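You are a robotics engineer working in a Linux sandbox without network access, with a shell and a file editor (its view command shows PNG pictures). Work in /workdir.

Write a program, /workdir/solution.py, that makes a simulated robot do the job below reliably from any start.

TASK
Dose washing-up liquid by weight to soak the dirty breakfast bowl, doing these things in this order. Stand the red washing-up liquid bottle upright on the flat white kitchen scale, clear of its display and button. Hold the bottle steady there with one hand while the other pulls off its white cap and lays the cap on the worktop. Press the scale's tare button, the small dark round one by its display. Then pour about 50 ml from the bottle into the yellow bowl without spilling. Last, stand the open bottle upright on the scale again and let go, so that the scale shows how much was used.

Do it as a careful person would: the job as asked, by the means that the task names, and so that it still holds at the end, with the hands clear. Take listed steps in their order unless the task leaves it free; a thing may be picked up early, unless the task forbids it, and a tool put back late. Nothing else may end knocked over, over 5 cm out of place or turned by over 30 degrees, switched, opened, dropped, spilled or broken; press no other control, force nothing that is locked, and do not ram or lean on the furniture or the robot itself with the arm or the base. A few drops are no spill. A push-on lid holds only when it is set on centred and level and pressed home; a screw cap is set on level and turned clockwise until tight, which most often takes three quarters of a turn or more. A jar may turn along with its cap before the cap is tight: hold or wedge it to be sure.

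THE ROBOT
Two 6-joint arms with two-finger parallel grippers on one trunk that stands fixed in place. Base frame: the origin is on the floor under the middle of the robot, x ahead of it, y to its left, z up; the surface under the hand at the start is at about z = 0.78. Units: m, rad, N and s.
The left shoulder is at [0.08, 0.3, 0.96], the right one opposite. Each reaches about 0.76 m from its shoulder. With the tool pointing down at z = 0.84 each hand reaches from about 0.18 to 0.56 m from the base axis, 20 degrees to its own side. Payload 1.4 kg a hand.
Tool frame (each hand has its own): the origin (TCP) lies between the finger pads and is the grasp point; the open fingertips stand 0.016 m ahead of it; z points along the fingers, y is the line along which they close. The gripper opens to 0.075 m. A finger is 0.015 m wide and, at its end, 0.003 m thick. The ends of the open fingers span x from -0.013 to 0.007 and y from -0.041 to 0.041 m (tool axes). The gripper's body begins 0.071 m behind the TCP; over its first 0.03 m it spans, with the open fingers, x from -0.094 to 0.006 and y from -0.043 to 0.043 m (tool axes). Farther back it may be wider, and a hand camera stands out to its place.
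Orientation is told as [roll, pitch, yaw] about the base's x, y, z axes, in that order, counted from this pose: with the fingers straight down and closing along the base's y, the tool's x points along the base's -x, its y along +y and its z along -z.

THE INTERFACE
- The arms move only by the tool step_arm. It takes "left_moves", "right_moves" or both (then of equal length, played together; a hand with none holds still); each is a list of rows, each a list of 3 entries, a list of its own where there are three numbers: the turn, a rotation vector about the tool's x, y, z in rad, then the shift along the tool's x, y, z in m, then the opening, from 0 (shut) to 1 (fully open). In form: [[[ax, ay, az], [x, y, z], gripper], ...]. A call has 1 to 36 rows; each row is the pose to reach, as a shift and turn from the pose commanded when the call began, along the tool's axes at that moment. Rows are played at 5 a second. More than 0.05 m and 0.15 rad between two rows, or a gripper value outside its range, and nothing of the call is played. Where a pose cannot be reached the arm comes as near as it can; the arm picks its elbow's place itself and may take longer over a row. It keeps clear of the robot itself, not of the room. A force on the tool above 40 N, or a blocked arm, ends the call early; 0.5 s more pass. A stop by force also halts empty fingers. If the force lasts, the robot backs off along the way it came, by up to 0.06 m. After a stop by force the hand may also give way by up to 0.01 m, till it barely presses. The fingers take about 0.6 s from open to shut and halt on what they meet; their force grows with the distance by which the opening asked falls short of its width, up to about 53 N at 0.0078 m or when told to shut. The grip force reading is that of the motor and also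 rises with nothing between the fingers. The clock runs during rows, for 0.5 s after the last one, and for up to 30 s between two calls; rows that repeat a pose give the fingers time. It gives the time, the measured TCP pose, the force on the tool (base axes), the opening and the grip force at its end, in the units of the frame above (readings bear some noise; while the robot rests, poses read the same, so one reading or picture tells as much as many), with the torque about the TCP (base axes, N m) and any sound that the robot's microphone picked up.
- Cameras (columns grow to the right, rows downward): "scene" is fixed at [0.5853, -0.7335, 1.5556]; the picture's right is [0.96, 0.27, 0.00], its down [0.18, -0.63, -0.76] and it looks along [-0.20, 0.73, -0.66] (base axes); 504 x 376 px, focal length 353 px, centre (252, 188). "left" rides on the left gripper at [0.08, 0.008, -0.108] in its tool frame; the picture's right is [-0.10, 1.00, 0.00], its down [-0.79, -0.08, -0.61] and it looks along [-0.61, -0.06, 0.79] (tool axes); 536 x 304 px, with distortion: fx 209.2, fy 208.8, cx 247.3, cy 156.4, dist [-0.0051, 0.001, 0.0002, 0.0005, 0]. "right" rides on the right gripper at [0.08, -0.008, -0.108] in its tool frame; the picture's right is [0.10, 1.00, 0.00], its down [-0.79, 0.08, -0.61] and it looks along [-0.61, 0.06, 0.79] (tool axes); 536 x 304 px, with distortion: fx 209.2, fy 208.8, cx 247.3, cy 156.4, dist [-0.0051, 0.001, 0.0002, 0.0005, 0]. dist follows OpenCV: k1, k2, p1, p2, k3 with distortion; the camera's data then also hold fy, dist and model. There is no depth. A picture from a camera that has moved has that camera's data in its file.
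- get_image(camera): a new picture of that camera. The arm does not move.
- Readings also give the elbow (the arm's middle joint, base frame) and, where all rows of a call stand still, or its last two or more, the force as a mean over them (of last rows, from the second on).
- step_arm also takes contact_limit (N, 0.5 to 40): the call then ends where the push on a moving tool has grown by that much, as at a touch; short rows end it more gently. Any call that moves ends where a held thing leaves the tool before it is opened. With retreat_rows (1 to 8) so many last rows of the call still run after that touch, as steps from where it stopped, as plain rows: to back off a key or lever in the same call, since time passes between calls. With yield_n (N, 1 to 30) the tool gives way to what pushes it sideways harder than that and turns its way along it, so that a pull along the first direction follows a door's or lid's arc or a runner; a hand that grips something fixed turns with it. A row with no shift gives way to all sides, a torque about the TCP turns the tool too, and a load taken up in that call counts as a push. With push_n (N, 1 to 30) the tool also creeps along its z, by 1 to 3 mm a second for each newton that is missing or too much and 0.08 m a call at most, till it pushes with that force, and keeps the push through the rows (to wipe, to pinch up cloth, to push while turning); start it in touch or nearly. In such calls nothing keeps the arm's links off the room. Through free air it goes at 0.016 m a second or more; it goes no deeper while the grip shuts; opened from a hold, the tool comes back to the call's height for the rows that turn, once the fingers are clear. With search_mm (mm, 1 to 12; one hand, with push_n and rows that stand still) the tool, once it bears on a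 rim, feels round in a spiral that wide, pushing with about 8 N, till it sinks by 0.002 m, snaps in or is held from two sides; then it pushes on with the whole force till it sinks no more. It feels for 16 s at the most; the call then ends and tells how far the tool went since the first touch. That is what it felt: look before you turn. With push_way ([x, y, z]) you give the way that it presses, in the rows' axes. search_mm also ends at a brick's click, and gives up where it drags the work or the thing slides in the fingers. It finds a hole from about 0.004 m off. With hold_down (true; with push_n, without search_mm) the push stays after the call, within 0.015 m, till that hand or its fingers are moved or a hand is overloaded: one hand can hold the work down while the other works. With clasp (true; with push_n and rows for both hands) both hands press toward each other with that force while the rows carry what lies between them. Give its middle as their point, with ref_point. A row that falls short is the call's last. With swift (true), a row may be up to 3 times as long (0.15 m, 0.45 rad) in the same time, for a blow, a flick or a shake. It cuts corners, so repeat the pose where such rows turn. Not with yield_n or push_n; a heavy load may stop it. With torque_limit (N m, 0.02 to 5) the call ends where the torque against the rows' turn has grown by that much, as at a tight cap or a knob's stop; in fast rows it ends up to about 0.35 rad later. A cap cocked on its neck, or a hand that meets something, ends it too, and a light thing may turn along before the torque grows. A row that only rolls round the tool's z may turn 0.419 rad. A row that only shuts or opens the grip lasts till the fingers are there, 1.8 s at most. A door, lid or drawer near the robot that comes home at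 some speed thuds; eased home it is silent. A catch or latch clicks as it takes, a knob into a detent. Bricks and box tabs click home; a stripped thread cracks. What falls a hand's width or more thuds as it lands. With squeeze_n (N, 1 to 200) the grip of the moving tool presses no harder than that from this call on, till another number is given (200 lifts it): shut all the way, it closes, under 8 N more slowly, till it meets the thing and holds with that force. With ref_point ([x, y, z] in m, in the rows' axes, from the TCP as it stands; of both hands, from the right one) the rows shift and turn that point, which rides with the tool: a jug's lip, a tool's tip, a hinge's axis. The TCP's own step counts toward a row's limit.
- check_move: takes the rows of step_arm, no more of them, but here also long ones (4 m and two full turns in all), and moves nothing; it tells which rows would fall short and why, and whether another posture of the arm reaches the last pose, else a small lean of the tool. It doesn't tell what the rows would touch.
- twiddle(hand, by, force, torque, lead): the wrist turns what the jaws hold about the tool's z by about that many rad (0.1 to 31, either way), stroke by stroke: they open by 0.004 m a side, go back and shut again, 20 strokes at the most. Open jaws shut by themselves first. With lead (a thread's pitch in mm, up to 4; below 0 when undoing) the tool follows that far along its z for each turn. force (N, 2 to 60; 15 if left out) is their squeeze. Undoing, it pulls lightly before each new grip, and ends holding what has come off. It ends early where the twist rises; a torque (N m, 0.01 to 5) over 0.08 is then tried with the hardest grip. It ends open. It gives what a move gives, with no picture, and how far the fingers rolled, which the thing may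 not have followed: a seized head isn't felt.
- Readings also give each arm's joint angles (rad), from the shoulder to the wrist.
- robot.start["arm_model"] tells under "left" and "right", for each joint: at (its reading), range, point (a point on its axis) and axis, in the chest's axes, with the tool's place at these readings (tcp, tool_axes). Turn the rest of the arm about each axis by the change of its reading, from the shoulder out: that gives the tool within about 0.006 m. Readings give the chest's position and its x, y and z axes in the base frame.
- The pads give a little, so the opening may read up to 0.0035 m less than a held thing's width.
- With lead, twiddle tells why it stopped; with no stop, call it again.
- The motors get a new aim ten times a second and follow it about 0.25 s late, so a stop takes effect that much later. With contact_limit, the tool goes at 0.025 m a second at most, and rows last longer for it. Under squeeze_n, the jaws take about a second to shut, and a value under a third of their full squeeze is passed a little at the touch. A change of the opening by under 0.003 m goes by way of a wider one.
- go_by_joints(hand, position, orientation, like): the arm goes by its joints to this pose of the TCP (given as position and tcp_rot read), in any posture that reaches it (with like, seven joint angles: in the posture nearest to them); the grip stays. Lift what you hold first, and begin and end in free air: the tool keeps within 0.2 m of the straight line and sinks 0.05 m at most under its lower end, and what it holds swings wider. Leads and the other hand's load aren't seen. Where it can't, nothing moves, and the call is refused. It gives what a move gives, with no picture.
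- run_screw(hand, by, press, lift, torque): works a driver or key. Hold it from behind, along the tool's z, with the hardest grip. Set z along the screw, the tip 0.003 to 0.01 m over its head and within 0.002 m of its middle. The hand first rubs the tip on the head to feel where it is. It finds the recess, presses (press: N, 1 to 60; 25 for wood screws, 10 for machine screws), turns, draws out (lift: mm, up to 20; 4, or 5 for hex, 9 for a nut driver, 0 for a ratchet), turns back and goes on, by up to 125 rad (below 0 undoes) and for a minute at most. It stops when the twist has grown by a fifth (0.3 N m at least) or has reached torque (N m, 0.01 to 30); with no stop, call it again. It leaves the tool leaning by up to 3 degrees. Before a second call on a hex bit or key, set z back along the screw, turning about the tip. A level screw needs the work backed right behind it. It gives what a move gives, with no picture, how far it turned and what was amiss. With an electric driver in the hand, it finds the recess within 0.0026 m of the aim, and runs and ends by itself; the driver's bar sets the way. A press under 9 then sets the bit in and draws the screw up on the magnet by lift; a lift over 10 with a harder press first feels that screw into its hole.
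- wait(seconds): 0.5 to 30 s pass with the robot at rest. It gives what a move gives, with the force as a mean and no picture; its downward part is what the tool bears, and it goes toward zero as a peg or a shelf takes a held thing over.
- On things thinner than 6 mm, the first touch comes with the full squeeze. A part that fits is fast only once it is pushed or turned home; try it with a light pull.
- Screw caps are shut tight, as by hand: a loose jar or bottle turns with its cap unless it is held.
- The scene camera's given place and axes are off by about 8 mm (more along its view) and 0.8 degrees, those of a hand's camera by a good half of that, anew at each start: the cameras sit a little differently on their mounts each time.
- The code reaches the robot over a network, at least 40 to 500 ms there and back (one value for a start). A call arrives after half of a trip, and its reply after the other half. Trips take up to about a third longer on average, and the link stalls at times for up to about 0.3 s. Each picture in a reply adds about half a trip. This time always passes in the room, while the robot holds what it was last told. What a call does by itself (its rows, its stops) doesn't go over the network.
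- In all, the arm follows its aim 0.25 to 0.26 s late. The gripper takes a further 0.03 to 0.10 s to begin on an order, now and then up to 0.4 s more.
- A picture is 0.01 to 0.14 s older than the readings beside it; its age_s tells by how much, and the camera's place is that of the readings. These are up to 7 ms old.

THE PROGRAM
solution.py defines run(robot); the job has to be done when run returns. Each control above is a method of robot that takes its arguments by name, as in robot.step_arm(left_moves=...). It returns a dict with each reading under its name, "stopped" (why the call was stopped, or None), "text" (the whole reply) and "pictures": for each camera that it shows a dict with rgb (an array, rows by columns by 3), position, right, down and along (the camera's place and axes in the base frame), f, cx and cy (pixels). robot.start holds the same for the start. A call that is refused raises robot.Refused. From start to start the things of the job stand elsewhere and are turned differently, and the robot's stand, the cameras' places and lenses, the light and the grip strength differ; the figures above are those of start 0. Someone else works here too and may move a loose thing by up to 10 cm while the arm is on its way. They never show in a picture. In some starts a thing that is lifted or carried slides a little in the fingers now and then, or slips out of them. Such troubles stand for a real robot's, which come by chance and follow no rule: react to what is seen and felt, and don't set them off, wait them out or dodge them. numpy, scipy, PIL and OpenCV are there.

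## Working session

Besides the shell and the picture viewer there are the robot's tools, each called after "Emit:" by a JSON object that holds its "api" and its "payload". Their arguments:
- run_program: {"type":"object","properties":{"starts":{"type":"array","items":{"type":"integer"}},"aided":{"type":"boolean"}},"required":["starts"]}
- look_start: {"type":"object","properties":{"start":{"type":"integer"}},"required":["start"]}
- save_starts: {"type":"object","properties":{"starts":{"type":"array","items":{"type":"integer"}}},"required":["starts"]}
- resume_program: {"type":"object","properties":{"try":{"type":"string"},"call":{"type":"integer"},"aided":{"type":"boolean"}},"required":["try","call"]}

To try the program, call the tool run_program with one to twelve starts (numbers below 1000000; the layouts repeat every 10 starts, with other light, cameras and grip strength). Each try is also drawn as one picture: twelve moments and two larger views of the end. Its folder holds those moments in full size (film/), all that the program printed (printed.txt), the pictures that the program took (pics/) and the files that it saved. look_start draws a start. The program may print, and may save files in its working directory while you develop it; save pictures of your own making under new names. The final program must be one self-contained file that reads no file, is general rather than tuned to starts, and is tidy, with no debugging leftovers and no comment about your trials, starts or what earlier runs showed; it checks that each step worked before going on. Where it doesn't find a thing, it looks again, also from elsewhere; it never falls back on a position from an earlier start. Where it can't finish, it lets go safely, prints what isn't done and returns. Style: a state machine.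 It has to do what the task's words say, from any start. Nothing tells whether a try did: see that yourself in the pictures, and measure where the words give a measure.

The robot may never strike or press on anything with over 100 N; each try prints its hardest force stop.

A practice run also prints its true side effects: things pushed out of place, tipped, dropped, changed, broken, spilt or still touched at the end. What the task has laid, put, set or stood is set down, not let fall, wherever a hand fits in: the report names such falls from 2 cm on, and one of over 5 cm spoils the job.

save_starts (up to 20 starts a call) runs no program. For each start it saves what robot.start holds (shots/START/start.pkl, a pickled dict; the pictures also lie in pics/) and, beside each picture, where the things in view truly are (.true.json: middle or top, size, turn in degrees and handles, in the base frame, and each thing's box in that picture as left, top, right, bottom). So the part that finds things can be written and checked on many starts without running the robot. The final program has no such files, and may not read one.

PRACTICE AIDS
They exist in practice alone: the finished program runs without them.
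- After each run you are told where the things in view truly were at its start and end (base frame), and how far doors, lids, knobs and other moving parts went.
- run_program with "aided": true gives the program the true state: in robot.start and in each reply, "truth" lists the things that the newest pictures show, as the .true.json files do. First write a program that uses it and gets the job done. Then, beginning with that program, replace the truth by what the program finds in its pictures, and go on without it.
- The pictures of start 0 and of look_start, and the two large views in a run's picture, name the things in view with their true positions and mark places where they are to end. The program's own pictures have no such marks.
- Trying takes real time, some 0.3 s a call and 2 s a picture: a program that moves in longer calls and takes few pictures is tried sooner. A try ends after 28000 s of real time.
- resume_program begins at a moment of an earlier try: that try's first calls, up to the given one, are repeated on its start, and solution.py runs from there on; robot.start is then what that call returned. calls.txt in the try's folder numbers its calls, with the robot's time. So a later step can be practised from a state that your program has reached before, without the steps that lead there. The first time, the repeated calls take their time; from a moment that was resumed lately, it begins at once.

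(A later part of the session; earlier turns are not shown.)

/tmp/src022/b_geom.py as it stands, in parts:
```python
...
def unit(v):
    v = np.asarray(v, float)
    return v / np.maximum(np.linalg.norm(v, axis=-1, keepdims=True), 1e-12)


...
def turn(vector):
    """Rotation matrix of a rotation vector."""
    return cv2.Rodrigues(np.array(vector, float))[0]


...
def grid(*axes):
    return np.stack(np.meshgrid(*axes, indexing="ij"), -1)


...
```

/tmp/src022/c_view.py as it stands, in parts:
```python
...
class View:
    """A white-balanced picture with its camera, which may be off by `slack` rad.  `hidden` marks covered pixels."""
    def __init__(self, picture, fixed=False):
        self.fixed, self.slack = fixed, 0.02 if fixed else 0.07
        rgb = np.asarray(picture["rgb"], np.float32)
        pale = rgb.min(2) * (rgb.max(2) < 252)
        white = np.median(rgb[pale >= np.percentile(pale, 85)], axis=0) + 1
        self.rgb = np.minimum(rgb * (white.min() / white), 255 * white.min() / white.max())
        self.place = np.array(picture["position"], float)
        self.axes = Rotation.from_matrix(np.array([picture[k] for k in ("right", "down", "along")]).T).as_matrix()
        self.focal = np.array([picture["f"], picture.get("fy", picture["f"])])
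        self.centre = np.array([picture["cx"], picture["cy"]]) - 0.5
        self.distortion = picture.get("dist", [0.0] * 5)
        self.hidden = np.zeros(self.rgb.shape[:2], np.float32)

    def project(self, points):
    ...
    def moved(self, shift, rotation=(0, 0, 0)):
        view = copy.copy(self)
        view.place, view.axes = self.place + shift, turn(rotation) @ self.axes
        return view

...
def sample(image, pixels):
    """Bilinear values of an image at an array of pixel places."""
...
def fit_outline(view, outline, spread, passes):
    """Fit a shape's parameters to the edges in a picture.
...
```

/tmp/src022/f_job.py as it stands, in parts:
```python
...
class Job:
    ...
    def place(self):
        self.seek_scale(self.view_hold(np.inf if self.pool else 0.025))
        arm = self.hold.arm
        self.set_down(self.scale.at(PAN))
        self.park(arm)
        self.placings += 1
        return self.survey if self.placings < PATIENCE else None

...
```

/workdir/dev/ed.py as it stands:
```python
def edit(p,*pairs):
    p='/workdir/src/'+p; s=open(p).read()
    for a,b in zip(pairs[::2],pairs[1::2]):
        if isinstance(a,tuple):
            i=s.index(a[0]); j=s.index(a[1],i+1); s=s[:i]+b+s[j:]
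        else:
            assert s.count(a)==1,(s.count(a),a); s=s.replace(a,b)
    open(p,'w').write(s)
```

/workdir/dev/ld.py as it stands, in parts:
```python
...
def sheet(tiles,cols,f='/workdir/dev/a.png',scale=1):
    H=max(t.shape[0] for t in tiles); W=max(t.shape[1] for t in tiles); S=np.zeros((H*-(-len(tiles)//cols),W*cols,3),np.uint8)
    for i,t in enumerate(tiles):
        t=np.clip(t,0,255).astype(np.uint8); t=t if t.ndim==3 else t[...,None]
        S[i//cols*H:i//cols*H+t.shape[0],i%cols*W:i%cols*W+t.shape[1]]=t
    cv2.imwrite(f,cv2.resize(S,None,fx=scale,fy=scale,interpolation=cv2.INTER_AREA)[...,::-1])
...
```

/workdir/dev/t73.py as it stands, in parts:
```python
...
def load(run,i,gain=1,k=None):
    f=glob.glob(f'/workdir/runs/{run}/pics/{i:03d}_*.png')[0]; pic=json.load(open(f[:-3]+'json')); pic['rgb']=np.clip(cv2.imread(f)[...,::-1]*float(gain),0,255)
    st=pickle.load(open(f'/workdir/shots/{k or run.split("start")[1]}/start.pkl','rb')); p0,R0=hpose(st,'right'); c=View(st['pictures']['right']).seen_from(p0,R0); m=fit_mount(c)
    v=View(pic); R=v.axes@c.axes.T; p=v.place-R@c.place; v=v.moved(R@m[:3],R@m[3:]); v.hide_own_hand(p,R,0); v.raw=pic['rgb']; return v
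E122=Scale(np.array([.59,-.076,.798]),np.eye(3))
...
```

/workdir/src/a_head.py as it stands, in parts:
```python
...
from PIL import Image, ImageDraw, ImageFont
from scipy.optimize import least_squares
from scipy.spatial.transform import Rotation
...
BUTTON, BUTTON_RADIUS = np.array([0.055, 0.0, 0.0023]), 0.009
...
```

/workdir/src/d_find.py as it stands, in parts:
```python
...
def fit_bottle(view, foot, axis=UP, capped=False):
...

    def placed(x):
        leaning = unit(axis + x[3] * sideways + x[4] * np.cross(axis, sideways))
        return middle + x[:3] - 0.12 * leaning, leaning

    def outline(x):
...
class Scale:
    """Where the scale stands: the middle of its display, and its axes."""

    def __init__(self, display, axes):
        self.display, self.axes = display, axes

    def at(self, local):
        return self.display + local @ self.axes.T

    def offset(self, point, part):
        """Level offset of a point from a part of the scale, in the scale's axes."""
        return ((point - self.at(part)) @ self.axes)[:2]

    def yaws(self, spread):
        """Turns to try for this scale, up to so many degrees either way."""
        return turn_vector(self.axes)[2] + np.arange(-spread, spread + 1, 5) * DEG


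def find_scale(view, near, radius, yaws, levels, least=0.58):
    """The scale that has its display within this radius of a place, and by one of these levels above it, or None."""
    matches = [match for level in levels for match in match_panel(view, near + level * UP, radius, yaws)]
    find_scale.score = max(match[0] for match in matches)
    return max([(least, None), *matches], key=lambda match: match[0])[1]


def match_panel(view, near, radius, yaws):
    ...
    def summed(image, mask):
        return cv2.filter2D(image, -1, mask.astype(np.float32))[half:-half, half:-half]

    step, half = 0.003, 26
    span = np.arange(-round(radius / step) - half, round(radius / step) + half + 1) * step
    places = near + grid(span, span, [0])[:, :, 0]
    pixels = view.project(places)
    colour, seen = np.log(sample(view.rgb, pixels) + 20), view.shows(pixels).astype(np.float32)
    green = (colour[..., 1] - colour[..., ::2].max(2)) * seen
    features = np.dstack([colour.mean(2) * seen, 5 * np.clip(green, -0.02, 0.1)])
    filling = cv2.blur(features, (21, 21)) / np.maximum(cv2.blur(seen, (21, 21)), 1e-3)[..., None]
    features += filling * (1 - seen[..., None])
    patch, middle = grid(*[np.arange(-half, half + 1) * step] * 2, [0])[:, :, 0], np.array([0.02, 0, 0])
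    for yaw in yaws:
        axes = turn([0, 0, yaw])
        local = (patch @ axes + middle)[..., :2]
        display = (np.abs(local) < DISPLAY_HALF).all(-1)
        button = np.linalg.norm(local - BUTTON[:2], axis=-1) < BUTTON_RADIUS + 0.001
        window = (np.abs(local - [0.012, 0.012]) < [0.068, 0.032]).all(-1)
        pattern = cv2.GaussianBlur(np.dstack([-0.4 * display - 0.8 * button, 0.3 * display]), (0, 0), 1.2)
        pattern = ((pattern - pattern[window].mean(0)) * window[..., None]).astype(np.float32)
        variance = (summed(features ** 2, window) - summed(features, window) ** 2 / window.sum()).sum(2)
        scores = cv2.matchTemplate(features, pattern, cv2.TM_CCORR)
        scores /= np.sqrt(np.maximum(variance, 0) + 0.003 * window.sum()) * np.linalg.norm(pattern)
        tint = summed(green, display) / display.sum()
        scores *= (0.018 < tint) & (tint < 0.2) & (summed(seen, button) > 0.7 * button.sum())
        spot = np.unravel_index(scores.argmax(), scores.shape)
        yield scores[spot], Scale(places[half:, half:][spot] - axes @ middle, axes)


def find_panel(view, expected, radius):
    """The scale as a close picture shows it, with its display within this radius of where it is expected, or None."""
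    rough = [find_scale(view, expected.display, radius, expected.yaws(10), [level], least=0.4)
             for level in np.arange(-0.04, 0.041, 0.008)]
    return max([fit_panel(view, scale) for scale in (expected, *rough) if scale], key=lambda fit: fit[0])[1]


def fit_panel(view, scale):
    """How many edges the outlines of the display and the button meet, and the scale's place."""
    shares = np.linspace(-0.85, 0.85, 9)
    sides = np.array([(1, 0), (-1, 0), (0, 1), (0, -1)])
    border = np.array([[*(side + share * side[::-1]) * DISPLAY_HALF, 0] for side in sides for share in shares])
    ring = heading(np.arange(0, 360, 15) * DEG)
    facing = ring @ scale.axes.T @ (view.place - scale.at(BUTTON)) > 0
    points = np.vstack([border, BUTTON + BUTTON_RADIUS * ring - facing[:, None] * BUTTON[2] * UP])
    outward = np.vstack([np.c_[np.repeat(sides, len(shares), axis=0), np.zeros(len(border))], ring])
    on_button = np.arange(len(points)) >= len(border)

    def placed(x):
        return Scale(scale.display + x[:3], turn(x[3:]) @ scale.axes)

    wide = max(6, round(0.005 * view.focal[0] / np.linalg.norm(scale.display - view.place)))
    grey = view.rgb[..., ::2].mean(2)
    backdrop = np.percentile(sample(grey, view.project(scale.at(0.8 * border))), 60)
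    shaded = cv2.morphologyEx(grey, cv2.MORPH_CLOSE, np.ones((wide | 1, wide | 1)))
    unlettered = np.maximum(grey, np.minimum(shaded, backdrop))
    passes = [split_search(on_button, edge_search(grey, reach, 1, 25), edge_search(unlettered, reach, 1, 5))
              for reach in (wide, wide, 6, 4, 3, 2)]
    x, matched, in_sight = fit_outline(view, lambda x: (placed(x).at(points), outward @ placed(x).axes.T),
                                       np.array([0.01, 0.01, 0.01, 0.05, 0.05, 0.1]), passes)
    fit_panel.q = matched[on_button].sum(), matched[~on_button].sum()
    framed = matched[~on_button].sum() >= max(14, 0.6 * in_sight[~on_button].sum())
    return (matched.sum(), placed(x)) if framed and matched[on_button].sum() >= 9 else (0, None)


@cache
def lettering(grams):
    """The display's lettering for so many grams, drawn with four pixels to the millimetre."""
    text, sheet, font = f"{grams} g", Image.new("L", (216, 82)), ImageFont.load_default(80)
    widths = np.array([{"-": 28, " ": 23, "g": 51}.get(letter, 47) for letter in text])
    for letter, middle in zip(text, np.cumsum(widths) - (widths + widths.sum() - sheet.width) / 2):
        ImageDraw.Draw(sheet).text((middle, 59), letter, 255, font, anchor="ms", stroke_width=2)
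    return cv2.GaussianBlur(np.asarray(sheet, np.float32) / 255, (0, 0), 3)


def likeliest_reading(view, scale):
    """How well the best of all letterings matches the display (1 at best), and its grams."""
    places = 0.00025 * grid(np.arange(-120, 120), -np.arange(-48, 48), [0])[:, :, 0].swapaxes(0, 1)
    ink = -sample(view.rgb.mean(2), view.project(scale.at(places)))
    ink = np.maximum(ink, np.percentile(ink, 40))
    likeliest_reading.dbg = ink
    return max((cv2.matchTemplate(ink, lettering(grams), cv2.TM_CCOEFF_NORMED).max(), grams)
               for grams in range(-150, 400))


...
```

View /workdir/dev/a.png

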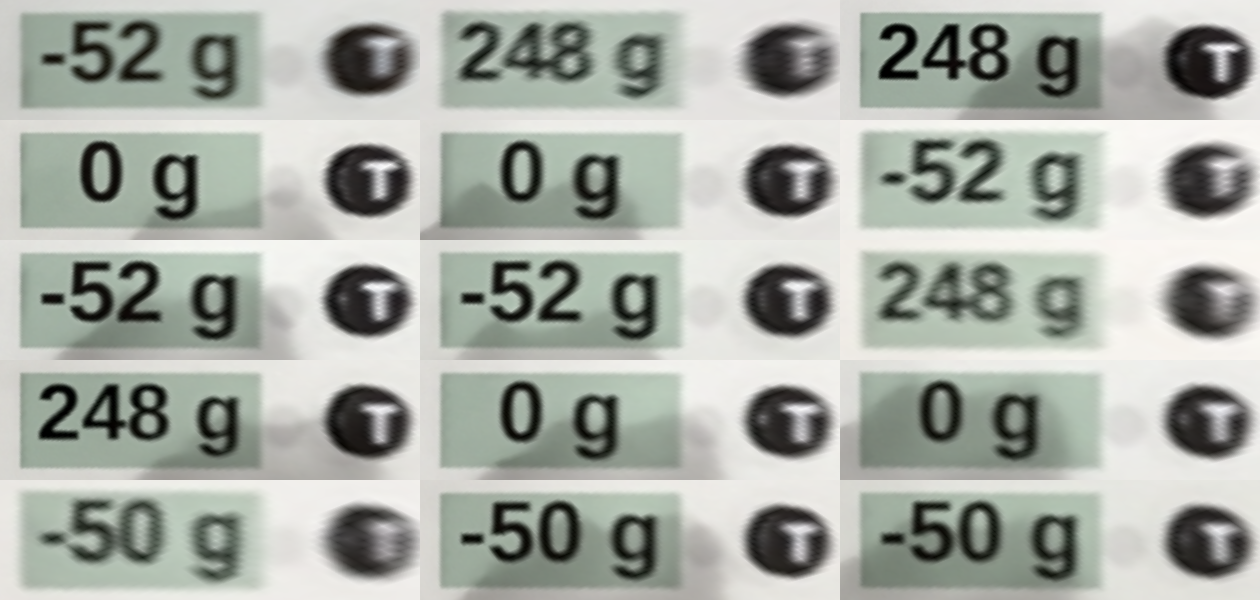

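```bash
cd /workdir && python3 - <<'E'
exec(open('/workdir/dev/ed.py').read())
edit('a_head.py','from scipy.optimize','from scipy.ndimage import map_coordinates\nfrom scipy.optimize')
edit('d_find.py','''    def offset(self, point, part):''','''    def moved(self, change):
        """The same scale, shifted by the first three numbers and turned by the last three."""
        return Scale(self.display + change[:3], turn(change[3:]) @ self.axes)

    def offset(self, point, part):''',
'''    """Where the scale stands: the middle of its display, and its axes."""
''','''    """Where the scale stands: the middle of its display, and its axes."""

    SPREAD = np.array([0.01, 0.01, 0.01, 0.05, 0.05, 0.1])  # how far a fit may move a roughly found one
''',
'''    def placed(x):
        return Scale(scale.display + x[:3], turn(x[3:]) @ scale.axes)

''','',
'''    x, matched, in_sight = fit_outline(view, lambda x: (placed(x).at(points), outward @ placed(x).axes.T),
                                       np.array([0.01, 0.01, 0.01, 0.05, 0.05, 0.1]), passes)
''','''    x, matched, in_sight = fit_outline(view, lambda x: (scale.moved(x).at(points), outward @ scale.moved(x).axes.T),
                                       Scale.SPREAD, passes)
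''','(matched.sum(), placed(x)) if framed','(matched.sum(), scale.moved(x)) if framed',
'''@cache
def lettering''','''def fit_lettering(view, scale):
    """How well the lettering and the button explain what is dark around them (1 at best), and the scale's place."""
    def contrast(image):
        image = cv2.GaussianBlur(image, (0, 0), blur)
        return unit(image.ravel() - image.mean())

    def misses(x):
        pixels = np.moveaxis(view.project(scale.moved(x).at(places)), -1, 0)
        return contrast(map_coordinates(dark.T, pixels, order=1, mode="nearest")) - contrast(pattern)

    places = 0.001 * grid(np.arange(-34, 72), np.arange(-12, 15), [0])[:, :, 0]
    places[places[..., 0] > 0.04, 2] = BUTTON[2] / 2
    button = np.linalg.norm(places - BUTTON, axis=-1) < BUTTON_RADIUS
    dark, x = -view.rgb.mean(2, dtype=float), np.zeros(6)
    for blur in (4, 2, 1.2):
        letters = lettering(likeliest_reading(view, scale.moved(x))[1])
        pattern = sample(letters, places[..., :2] * [4000, -4000] + [108, 39]) + 0.8 * button
        x = least_squares(lambda x: np.r_[20 * misses(x), x / Scale.SPREAD], x, x_scale=Scale.SPREAD, ftol=1e-4).x
    return 1 - (misses(x) ** 2).sum() / 2, scale.moved(x)


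@cache
def lettering''',
'''    green = (colour[..., 1] - colour[..., ::2].max(2)) * seen
''','''    green = (colour[..., 1] - colour[..., ::2].max(2)) * seen
    glare = sample(view.glare, pixels)
''',
'''        scores *= (0.018 < tint) & (tint < 0.2) & (summed(seen, button) > 0.7 * button.sum())
''','''        washed_out = summed(glare, display) > 0.25 * display.sum()
        scores *= ((tint > 0.018) | washed_out) & (tint < 0.2) & (summed(seen, button) > 0.7 * button.sum())
''')
edit('c_view.py','''        self.place = np.array(picture["position"], float)
''','''        self.glare = (rgb[..., 1] > 238).astype(np.float32)
        self.place = np.array(picture["position"], float)
''')
E
cat > dev/t77.py <<'E'
exec(open('/workdir/dev/t73.py').read().split("if __name__")[0])
from multiprocessing import Pool
cv2.setNumThreads(1)
R=pickle.load(open('/tmp/pan.pkl','rb'))
def wash(r,level):
    v=View.__new__(View); v.__dict__=dict(r[2]); p=Scale(*r[4])
    g=np.percentile(sample(v.rgb,v.project(p.at(grid(np.arange(-.027,.028,.002),np.arange(-.009,.01,.002),[0]).reshape(-1,3))))[:,0],70)
    if level: v.rgb=np.minimum(v.rgb*(level/g),255).astype(np.float32)
    v.glare=(v.rgb[...,1]>238).astype(np.float32); return v
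def f(j):
    r=R[j]; v=wash(r,[240,260,290][j%3]); e=Scale(*r[3]); ref=Scale(*r[4]); t=time.time()
    rough=find_scale(v,e.display,.07,e.yaws(10),np.arange(-.04,.041,.008),least=.3); rs=find_scale.score
    s,p=max((fit_lettering(v,c) for c in (rough,) if c),key=lambda f:f[0],default=(0,e)); t=time.time()-t; q,g=likeliest_reading(v,p)
    return r[-1][-1],r[-1][1],g,q,rs,np.linalg.norm((rough or e).at(BUTTON)-ref.at(BUTTON))*1e3,s,*((p.at(BUTTON)-ref.at(BUTTON))*1e3),t
if __name__=='__main__':
  with Pool(2) as P: O=np.array(P.map(f,range(int(sys.argv[1]))))
  np.set_printoptions(precision=2)
  for name,m in (('far',O[:,0]>.2),('248',(O[:,0]<.2)&(O[:,1]>100)),('0',O[:,1]==0),('-50',(O[:,0]<.2)&(O[:,1]<0))): print(name,m.sum(),'\n',np.median(O[m],0),'\n',O[m].std(0),'\n',O[m].min(0))
  print(O[(O[:,1]!=O[:,2])|(np.abs(O[:,7:10]).max(1)>8)])
E
time python3 dev/t77.py 60
```

```text
far 17 
 [  0.25 248.   248.     0.85   0.67  24.89   0.85   9.31  -0.26  -4.91   2.15] 
 [  0.01 149.25 144.54   0.07   0.05  13.67   0.02  12.33   1.22   5.97   0.15] 
 [  0.23 -54.   -53.     0.7    0.63   1.27   0.82 -10.27  -3.1  -14.78   1.78]
248 9 
 [  0.12 248.   248.     0.89   0.6    5.84   0.85   5.13  -0.93  -3.36   2.22] 
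 [0.01 0.   0.   0.02 0.04 5.71 0.01 1.39 0.25 0.59 0.08] 
 [  0.11 248.   248.     0.84   0.54   1.74   0.83   3.06  -1.6   -3.53   2.06]
0 17 
 [ 0.15  0.    0.    0.87  0.6  14.22  0.86  0.75 -0.21 -1.08  2.22] 
 [ 0.02  0.   42.09  0.18  0.04 15.57  0.1   4.87  0.72  2.28  0.16] 
 [   0.14    0.   -146.      0.41    0.5     1.12    0.63   -8.92   -1.1    -5.71    1.78]
-50 17 
 [  0.16 -52.   -50.     0.8    0.61  15.84   0.82   1.93  -0.1   -1.44   2.27] 
 [ 0.01  2.29 48.    0.12  0.04  7.51  0.03  6.67  0.97  3.22  0.16] 
 [  0.13 -54.   -53.     0.51   0.52   2.62   0.73  -8.85  -3.15  -9.42   1.82]
[[   0.17  -52.    -52.      0.82    0.64   15.84    0.84    9.14    0.83   -4.87    2.59]
 [   0.15    0.      7.      0.6     0.57   15.26    0.65   -8.92    1.9     2.59    2.27]
 [   0.25  -50.    -50.      0.88    0.72   31.27    0.85  -10.27    0.77    3.75    2.15]
 [   0.25  248.    248.      0.87    0.74    1.27    0.87    9.31   -1.16   -4.91    2.1 ]
 [   0.25  -47.    -47.      0.72    0.66   41.51    0.83   31.3    -3.1   -14.35    2.09]
 [   0.15  -47.    -17.      0.79    0.59   13.67    0.82    2.21   -0.41   -1.73    2.27]
 [   0.18    0.      7.      0.55    0.61   12.71    0.63   -4.95    0.64    0.92    2.3 ]
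 [   0.25  248.    248.      0.89    0.65   17.91    0.85   18.35   -0.09  -10.44    2.2 ]
 [   0.14    0.      0.      0.83    0.61   53.71    0.86    8.48   -0.67   -4.98    2.35]
 [   0.17    0.      0.      0.88    0.63   33.34    0.87    9.51   -1.1    -5.71    2.22]
 [   0.25  -53.    -53.      0.81    0.75   16.24    0.87   15.93   -0.34   -8.89    2.15]
 [   0.14  -53.     53.      0.56    0.67   23.96    0.78    1.93   -0.17   -1.89    2.16]
 [   0.26  248.    248.      0.87    0.75   24.89    0.88   20.77    0.8   -10.59    2.32]
 [   0.15    0.   -109.      0.43    0.58   39.98    0.64   -0.68    0.36   -1.4     2.27]
 [   0.26  -48.    -48.      0.79    0.71   39.75    0.89   21.8     0.62  -10.96    2.24]
 [   0.15  -48.     46.      0.57    0.6    22.76    0.81   18.19   -1.42   -9.42    2.4 ]
 [   0.25  248.    248.      0.91    0.68   36.17    0.88   26.29   -2.97  -14.44    2.38]
 [   0.25  -51.    -52.      0.7     0.63   47.13    0.82   26.21   -3.    -14.78    2.26]
 [   0.17  -51.     52.      0.51    0.64   29.25    0.73   16.97   -3.15   -9.26    2.14]
 [   0.24  248.    248.      0.87    0.64    5.58    0.85   16.06   -0.15   -8.42    2.14]
 [   0.17    0.   -146.      0.41    0.57   34.97    0.65    4.88   -0.02   -4.21    1.78]
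 [   0.25  -54.     54.      0.7     0.72    7.7     0.82    0.71   -0.07   -0.41    1.78]
 [   0.13  -54.     71.      0.6     0.61   12.21    0.78   -8.85    1.17    3.1     1.82]
 [   0.16  -54.     54.      0.63    0.58   23.75    0.77   -1.75   -0.2    -0.14    2.22]
 [   0.15    0.      7.      0.54    0.55   24.12    0.67   -5.14    0.94    0.8     2.39]]
real	1m26.773s
user	2m43.615s
sys	0m0.385s
```

```bash
cd /workdir && python3 - <<'E'
exec(open('/workdir/dev/ed.py').read())
edit('d_find.py',('def fit_lettering','@cache'),'''def fit_lettering(view, scale, grams):
    """How well this reading and the button explain what is dark around them (1 at best), and the scale's place."""
    def contrast(image):
        image = cv2.GaussianBlur(image, (0, 0), blur)
        return unit(image.ravel() - image.mean())

    def misses(x):
        pixels = np.moveaxis(view.project(scale.moved(x).at(places)), -1, 0)
        return contrast(map_coordinates(dark.T, pixels, order=1, mode="nearest")) - contrast(pattern)

    places = 0.001 * grid(np.arange(-38, 74), np.arange(-13, 16), [0])[:, :, 0]
    places[places[..., 0] > 0.04, 2] = BUTTON[2] / 2
    button = np.linalg.norm(places - BUTTON, axis=-1) < BUTTON_RADIUS
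    button &= np.linalg.norm(places - BUTTON - [0.003, 0, 0], axis=-1) > 0.0035  # its white letter
    pattern = sample(lettering(grams), places[..., :2] * [4000, -4000] + [108, 39]) + button
    dark, x, spread = -view.rgb.mean(2, dtype=float), np.zeros(6), np.array([0.03, 0.03, 0.03, 0.05, 0.05, 0.1])
    for blur in (4, 2, 1.2):
        x = least_squares(lambda x: np.r_[20 * misses(x), x / spread], x, x_scale=spread, ftol=1e-4).x
    return 1 - (misses(x) ** 2).sum() / 2, scale.moved(x)


''','''
    SPREAD = np.array([0.01, 0.01, 0.01, 0.05, 0.05, 0.1])  # how far a fit may move a roughly found one
''','','Scale.SPREAD, passes','np.array([0.01, 0.01, 0.01, 0.05, 0.05, 0.1]), passes')
s=open('dev/t77.py').read().replace("fit_lettering(v,c) for c in (rough,) if c),key=lambda f:f[0],default=(0,e));","fit_lettering(v,c,g) for c in (rough,) if c for g in (0,-8,50,-50,250)),key=lambda f:f[0],default=(0,e)); s,p=fit_lettering(v,p,likeliest_reading(v,p)[1]);")
open('dev/t77.py','w').write(s)
E
time python3 dev/t77.py 60
```

```text
far 17 
 [  0.25 248.   248.     0.86   0.67  24.89   0.88  21.44   0.48  -9.01   3.  ] 
 [  0.01 149.25 149.25   0.03   0.05  13.67   0.01  10.14   1.83   4.96   0.63] 
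 [  0.23 -54.   -54.     0.8    0.63   1.27   0.86   0.13  -2.95 -16.05   1.55]
248 9 
 [  0.12 248.   248.     0.89   0.6    5.84   0.87   8.2   -0.7   -3.75   2.92] 
 [0.01 0.   0.   0.02 0.04 5.71 0.02 1.3  0.44 0.64 0.13] 
 [  0.11 248.   248.     0.85   0.54   1.74   0.84   6.19  -1.88  -4.81   2.68]
0 17 
 [ 0.15  0.    0.    0.88  0.6  14.22  0.91  2.21  0.07 -1.26  2.83] 
 [ 0.02  0.    4.3   0.02  0.04 15.57  0.01  2.45  0.26  1.22  0.48] 
 [ 0.14  0.   -9.    0.83  0.5   1.12  0.88 -3.87 -0.37 -3.01  1.62]
-50 17 
 [  0.16 -52.   -52.     0.81   0.61  15.84   0.86   1.98   0.25  -1.11   3.11] 
 [0.01 2.29 8.77 0.07 0.04 7.51 0.02 7.   0.84 3.34 0.55] 
 [  0.13 -54.   -61.     0.57   0.52   2.62   0.81 -14.26  -0.96  -3.89   1.53]
[[  0.24 248.   248.     0.92   0.63  31.2    0.89  20.6    3.13  -7.8    3.06]
 [  0.13 248.   248.     0.89   0.54   2.44   0.89   8.93  -0.62  -4.38   2.94]
 [  0.14   0.    -9.     0.87   0.55   1.35   0.92  -1.42   0.15   0.49   2.75]
 [  0.17   0.    -9.     0.83   0.6    4.76   0.9   -3.87   0.13   1.53   2.83]
 [  0.25 248.   248.     0.9    0.64  25.23   0.89  22.56  -2.    -9.01   3.9 ]
 [  0.13 248.   248.     0.9    0.6   14.44   0.87   8.52  -1.88  -4.4    3.  ]
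 [  0.25 -50.   -50.     0.86   0.72  31.27   0.88  11.53  -0.55  -4.31   2.72]
 [  0.25 248.   248.     0.87   0.74   1.27   0.89  29.67  -2.95 -13.55   3.65]
 [  0.18   0.    -9.     0.88   0.65   2.94   0.89  -1.56   0.54   0.45   2.59]
 [  0.25 -47.   -47.     0.82   0.66  41.51   0.89  18.94  -1.53  -8.51   3.05]
 [  0.15 -47.   -17.     0.72   0.59  13.67   0.81  -0.41   0.43  -0.08   3.07]
 [  0.24 248.   248.     0.88   0.67  32.57   0.88  33.18   4.1  -12.1    3.85]
 [  0.14 248.   248.     0.9    0.56   2.14   0.89   9.91  -0.7   -4.81   3.17]
 [  0.15   0.    -9.     0.88   0.62   1.12   0.92  -2.36   0.43   0.72   2.62]
 [  0.24 -53.   -53.     0.82   0.63  13.09   0.86  14.82   1.31  -5.52   2.28]
 [  0.16 -53.   -53.     0.8    0.66  24.1    0.87 -14.26   0.73   6.69   3.16]
 [  0.25 248.   248.     0.88   0.65  17.91   0.88  30.18   0.54 -16.05   2.74]
 [  0.25 -53.   -53.     0.8    0.75  16.24   0.87  21.44   0.32 -11.55   2.55]
 [  0.14 -53.   -53.     0.78   0.67  23.96   0.86 -14.09   1.59   6.26   3.37]
 [  0.26 248.   248.     0.86   0.75  24.89   0.88  32.17   2.08 -15.56   3.  ]
 [  0.26 -48.   -48.     0.82   0.71  39.75   0.89  16.91   0.71  -8.31   2.34]
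 [  0.25 248.   248.     0.91   0.68  36.17   0.89  25.06  -2.41 -13.54   3.18]
 [  0.11 248.   248.     0.85   0.57  10.38   0.84   8.2   -1.06  -3.75   2.9 ]
 [  0.14   0.    -9.     0.84   0.61  14.22   0.9    0.12   0.35  -0.33   3.77]
 [  0.17   0.    -9.     0.88   0.65   8.76   0.91   1.82  -0.24  -1.26   3.45]
 [  0.14 -51.   -51.     0.73   0.68   9.79   0.83 -12.66   2.69   5.42   3.73]
 [  0.17 -51.   -61.     0.57   0.64  29.25   0.82   2.51  -0.02  -1.53   3.27]
 [  0.24 248.   248.     0.87   0.64   5.58   0.87  32.4    0.48 -15.55   3.01]
 [  0.25 248.   248.     0.88   0.77   7.95   0.89  28.31   1.85 -12.55   2.94]
 [  0.12 248.   248.     0.89   0.61  10.61   0.87   8.73  -0.66  -4.18   2.92]]
real	1m48.941s
user	3m31.819s
sys	0m0.326s
```

```bash
cd /workdir && python3 dev/t73.py | grep -v '^   '; python3 - <<'E'
import glob,cv2
for r in ('122','125','131'):
    R=sorted(glob.glob(f'runs/022_start{r}/pics/*_right.png')); print([round((cv2.imread(f)[...,1]>238).mean(),2).item() for f in R[5:10]+R[-4:]])
E
```

```text
104 [664 -74 784](20, 30) - - - - -
110 [662 -76 804](24, 34) [664 -75 803](24, 35) [658 -76 805](24, 36) [662 -76 804](23, 28) [676 -75 798](7, 25) -
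231 [713 -69 757](17, 33) - - - - -
236 [662 -76 804](24, 36) [662 -75 804](24, 35) [655 -76 807](24, 35) [663 -72 782](21, 34) - -
113 [648 -72 808](24, 35) [648 -72 808](24, 35) [648 -72 808](24, 31) [648 -72 808](18, 22) - -
123 [648 -70 809](21, 36) [648 -70 809](22, 36) [648 -70 809](21, 36) [648 -70 809](21, 29) [649 -70 809](21, 28) -
125 [648 -70 809](24, 35) [647 -70 809](22, 35) [647 -70 809](22, 31) [648 -70 809](23, 20) - -
238 [648 -72 809](24, 35) [648 -72 809](24, 35) [648 -72 809](24, 35) [649 -72 808](24, 33) [649 -72 808](23, 27) [655 -73 804](14, 24)
241 [649 -71 808](24, 33) [649 -71 808](24, 29) [655 -71 805](24, 24) [655 -71 805](24, 22) - -
[0.15, 0.41, 0.27, 0.32, 0.29, 0.41, 0.27, 0.25, 0.34]
[0.04, 0.11, 0.09, 0.0, 0.0, 0.0, 0.11, 0.11, 0.04]
[0.0, 0.01, 0.0, 0.0, 0.02, 0.04, 0.0, 0.15, 0.01]
```

```bash
cd /workdir && cat > dev/t78.py <<'E'
exec(open('/workdir/dev/t73.py').read().split("if __name__")[0])
tiles=[]
for i,j in ((104,110),(231,236)):
    ref=find_panel(load('022_start122',j),E122,.08); v=load('022_start122',i)
    for lv in np.arange(-.04,.041,.016):
        r=find_scale(v,E122.display,.08,E122.yaws(10),[lv],least=.1); s=find_scale.score; fit_panel(v,r); print(i,round(lv,3),round(s,2),r.at(BUTTON),fit_panel.q)
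    for vv in (v,load('022_start122',j)):
        fit_panel(vv,ref); print(fit_panel.q); k=8; im=np.ascontiguousarray(cv2.resize(np.clip((vv.rgb-170)*3,0,255),None,fx=k,fy=k).astype(np.uint8)); P,E,w,x=fit_outline.dbg
        for p,e_,ww in zip(P,E,w): cv2.circle(im,tuple((p*k+4).astype(int).tolist()),3,(0,0,255),-1); ww and cv2.circle(im,tuple((e_*k+4).astype(int).tolist()),2,(255,0,255),-1)
        c=np.maximum((P[:36].mean(0)*k).astype(int)-[220,200],0); tiles.append(im[c[1]:c[1]+440,c[0]:c[0]+440])
sheet(tiles,4)
E
python3 dev/t78.py
```

```text
104 -0.04 0.46 [ 0.7059 -0.0701  0.7603] (np.int64(23), np.int64(11))
104 -0.024 0.52 [ 0.6849 -0.0731  0.7763] (np.int64(15), np.int64(1))
104 -0.008 0.65 [ 0.6879 -0.0761  0.7923] (np.int64(23), np.int64(0))
104 0.008 0.66 [ 0.6519 -0.0761  0.8083] (np.int64(23), np.int64(0))
104 0.024 0.62 [ 0.619  -0.076   0.8243] (np.int64(21), np.int64(0))
104 0.04 0.51 [ 0.583  -0.076   0.8403] (np.int64(11), np.int64(0))
(np.int64(23), np.int64(18))
(np.int64(24), np.int64(35))
231 -0.04 0.48 [ 0.7059 -0.0701  0.7603] (np.int64(23), np.int64(0))
231 -0.024 0.5 [ 0.6815 -0.0731  0.7763] (np.int64(21), np.int64(0))
231 -0.008 0.66 [ 0.6879 -0.0761  0.7923] (np.int64(23), np.int64(0))
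231 0.008 0.65 [ 0.6549 -0.0761  0.8083] (np.int64(23), np.int64(0))
231 0.024 0.61 [ 0.619  -0.076   0.8243] (np.int64(21), np.int64(0))
231 0.04 0.5 [ 0.5859 -0.0791  0.8403] (np.int64(13), np.int64(0))
(np.int64(9), np.int64(23))
(np.int64(24), np.int64(35))
```

View /workdir/dev/a.png

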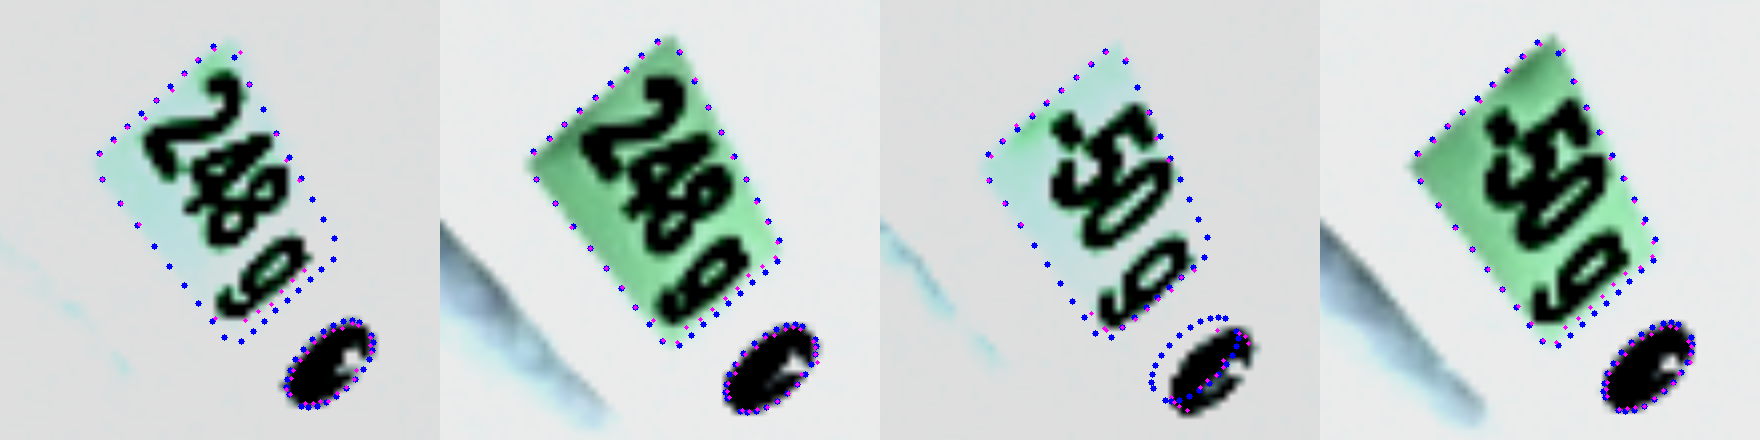

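```bash
cd /workdir && cat > dev/t79.py <<'E'
exec(open('/workdir/dev/t77.py').read().split("if __name__=='__main__':\n  with")[0])
tiles=[]; places=0.00025*grid(np.arange(-140,280),-np.arange(-60,60),[0])[:,:,0].swapaxes(0,1)
for g in (248,0,-52,-47,-51,-53,-54,-49):
    ims=[sample(r[2]['rgb'],wash(r,0).project(Scale(*r[4]).at(places))) for r in R if r[-1][1]==g and r[-1][-1]<.2]
    im=cv2.resize(np.mean(ims,0),None,fx=1.8,fy=1.8).astype(np.uint8); pat=cv2.resize(sample(lettering(g),places[...,:2]*[4000,-4000]+[108,39]),None,fx=1.8,fy=1.8)
    cv2.drawContours(im,cv2.findContours((pat>.5).astype(np.uint8),1,1)[0],-1,(255,0,0),1); tiles.append(im)
sheet(tiles,2)
E
python3 dev/t79.py
```

```text
(no output)
```

View /workdir/dev/a.png

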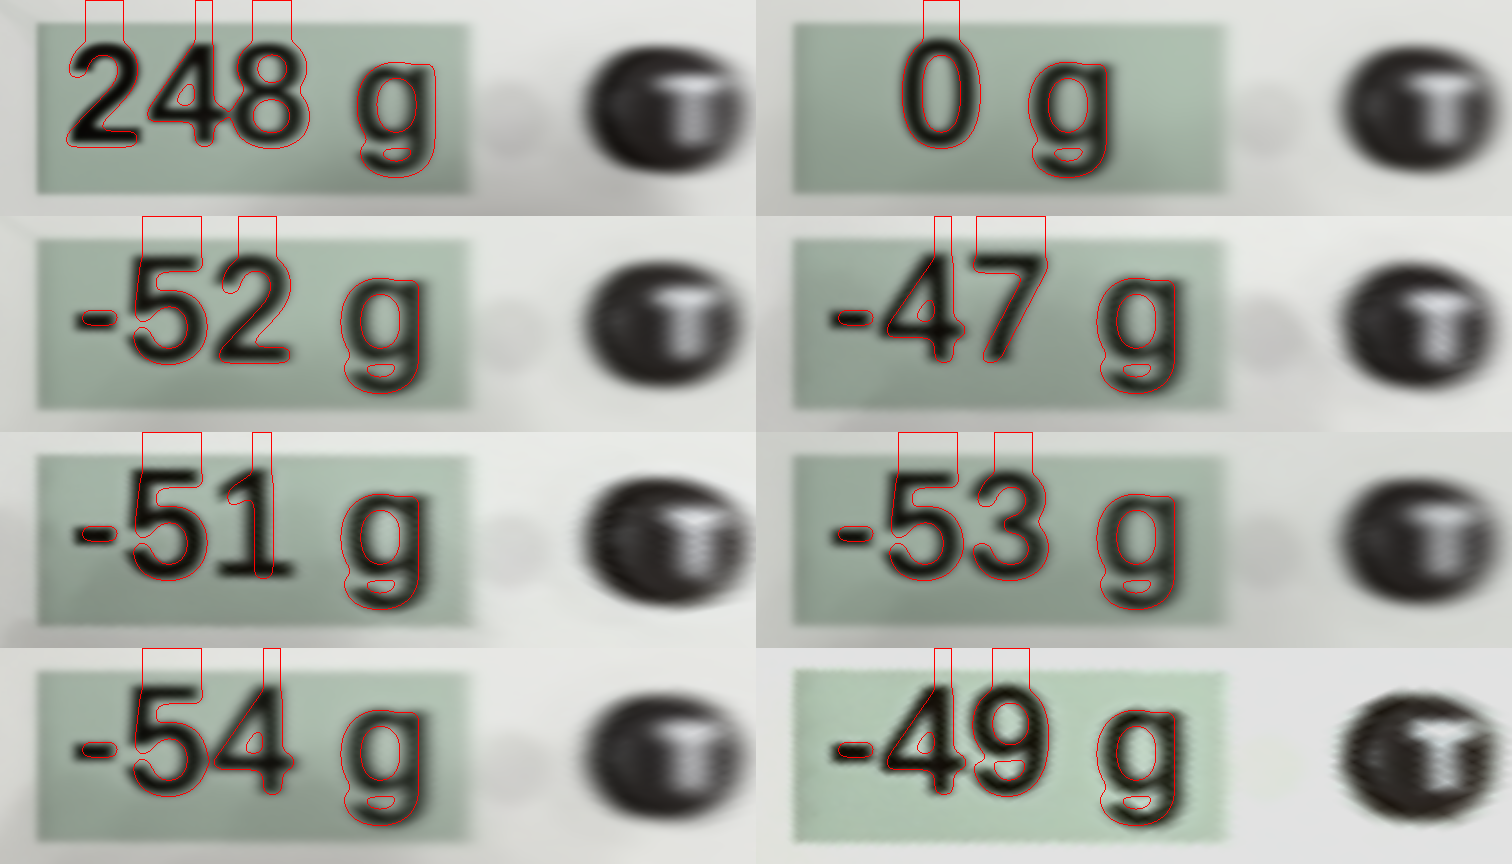

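```bash
cd /workdir && python3 - <<'E'
exec(open('/workdir/dev/ed.py').read())
edit('d_find.py','Image.new("L", (216, 82))','Image.new("L", (240, 96))','(middle, 59)','(middle, 68)','[108, 39]','[119.5, 48]','cv2.matchTemplate(ink, lettering(grams), ','cv2.matchTemplate(ink, lettering(grams)[6:-6, 12:-12], ')
E
time python3 dev/t77.py 90
```

```text
far 26 
 [  0.25 100.5  100.5    0.88   0.68  18.7    0.94   5.53  -0.04  -2.65   2.67] 
 [  0.01 149.43 149.43   0.03   0.05  12.72   0.01  11.23   0.87   5.22   0.46] 
 [  0.23 -54.   -54.     0.83   0.62   1.27   0.9  -20.23  -1.43  -9.5    1.3 ]
248 13 
 [  0.12 248.   248.     0.89   0.6   10.38   0.95   3.75  -0.52  -2.15   2.89] 
 [0.01 0.   0.   0.01 0.05 8.76 0.01 1.1  0.27 0.47 0.56] 
 [  0.11 248.   248.     0.87   0.52   1.74   0.92   2.51  -1.02  -3.22   2.01]
0 24 
 [ 0.16  0.    0.    0.89  0.6  13.46  0.94 -3.92  0.49  1.49  2.63] 
 [ 0.02  0.    4.09  0.03  0.05 15.19  0.01  3.14  0.6   1.57  0.51] 
 [  0.14   0.    -9.     0.8    0.5    1.12   0.9  -14.24  -0.15   0.03   1.32]
-50 27 
 [  0.16 -52.   -52.     0.85   0.63  13.67   0.93  -6.9    0.51   3.1    2.66] 
 [0.01 2.18 2.18 0.03 0.04 9.35 0.01 1.95 0.76 1.01 0.36] 
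 [  0.13 -54.   -54.     0.77   0.52   1.88   0.88 -12.64  -0.43   1.12   2.42]
[[  0.24 248.   248.     0.93   0.63  31.2    0.95   8.56   1.27  -3.5    3.02]
 [  0.14   0.    -9.     0.86   0.55   1.35   0.95  -7.29  -0.15   3.4    2.62]
 [  0.17   0.    -9.     0.82   0.6    4.76   0.93 -10.44  -0.08   4.49   2.66]
 [  0.23 -52.   -52.     0.86   0.64  10.57   0.94  -9.38  -1.43   3.38   2.65]
 [  0.25 248.   248.     0.9    0.64  25.23   0.95   9.95  -0.94  -4.18   2.9 ]
 [  0.25 -50.   -50.     0.89   0.72  31.27   0.95 -10.94   0.87   4.18   3.46]
 [  0.25 248.   248.     0.89   0.74   1.27   0.95  11.09  -1.09  -5.33   2.59]
 [  0.18   0.    -9.     0.87   0.65   2.94   0.93  -7.93   1.87   3.75   2.29]
 [  0.15 -47.   -47.     0.85   0.59  13.67   0.94  -8.08   2.     3.96   2.55]
 [  0.17 -47.   -47.     0.86   0.67   4.79   0.92 -11.2    2.44   5.28   2.55]
 [  0.24 248.   248.     0.9    0.67  32.57   0.94  16.07   1.92  -6.1    2.83]
 [  0.15   0.    -9.     0.87   0.62   1.12   0.95  -8.74   0.28   3.44   2.81]
 [  0.16 -53.   -53.     0.85   0.66  24.1    0.93  -8.14   0.45   3.75   2.96]
 [  0.25 248.   248.     0.9    0.65  17.91   0.93  13.08   0.17  -7.21   2.79]
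 [  0.25 -53.   -53.     0.89   0.75  16.24   0.94  -9.78  -0.54   4.62   2.55]
 [  0.26 248.   248.     0.89   0.75  24.89   0.94  10.02   0.38  -5.11   2.93]
 [  0.25 248.   248.     0.93   0.68  36.17   0.95  10.96  -0.95  -6.09   2.99]
 [  0.14   0.    -9.     0.83   0.61  14.22   0.92  -8.12   1.88   3.8    3.65]
 [  0.17   0.    -9.     0.88   0.65   8.76   0.94  -5.8    1.26   2.63   2.64]
 [  0.25 -51.   -51.     0.83   0.63  47.13   0.93 -13.07   1.53   6.97   2.45]
 [  0.14 -51.   -51.     0.77   0.68   9.79   0.88 -10.44   2.16   4.39   2.51]
 [  0.17 -51.   -51.     0.78   0.64  29.25   0.9   -8.53   1.86   3.93   2.66]
 [  0.24 248.   248.     0.88   0.64   5.58   0.92  19.32   0.38  -9.5    3.51]
 [  0.25 -54.   -54.     0.87   0.72   7.7    0.94 -20.23  -0.09   9.5    2.67]
 [  0.24 248.   248.     0.84   0.62  17.74   0.9   15.14   0.37  -6.95   2.79]
 [  0.25 -52.   -52.     0.85   0.74   3.78   0.92  -8.24  -0.44   3.57   2.68]
 [  0.25 248.   248.     0.91   0.75  18.76   0.95   8.79  -0.32  -4.95   1.98]
 [  0.17   0.    -9.     0.8    0.71   2.8    0.9  -14.24   2.12   6.97   3.14]
 [  0.25 -54.   -54.     0.86   0.69  33.68   0.93 -10.26   0.27   5.05   2.32]
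 [  0.16 -54.   -54.     0.84   0.7    2.42   0.92 -12.64   1.77   6.05   2.75]
 [  0.23 248.   248.     0.88   0.68  24.85   0.94  17.32  -1.12  -7.03   2.26]
 [  0.14 -48.   -48.     0.86   0.66   6.65   0.93  -8.11   1.74   4.02   2.44]
 [  0.24 -47.   -47.     0.87   0.67  16.66   0.93 -10.33  -0.09   4.45   2.61]
 [  0.23 248.   248.     0.92   0.63  40.4    0.95  11.52   1.5   -6.55   2.9 ]]
real	2m32.494s
user	4m56.946s
sys	0m0.420s
```

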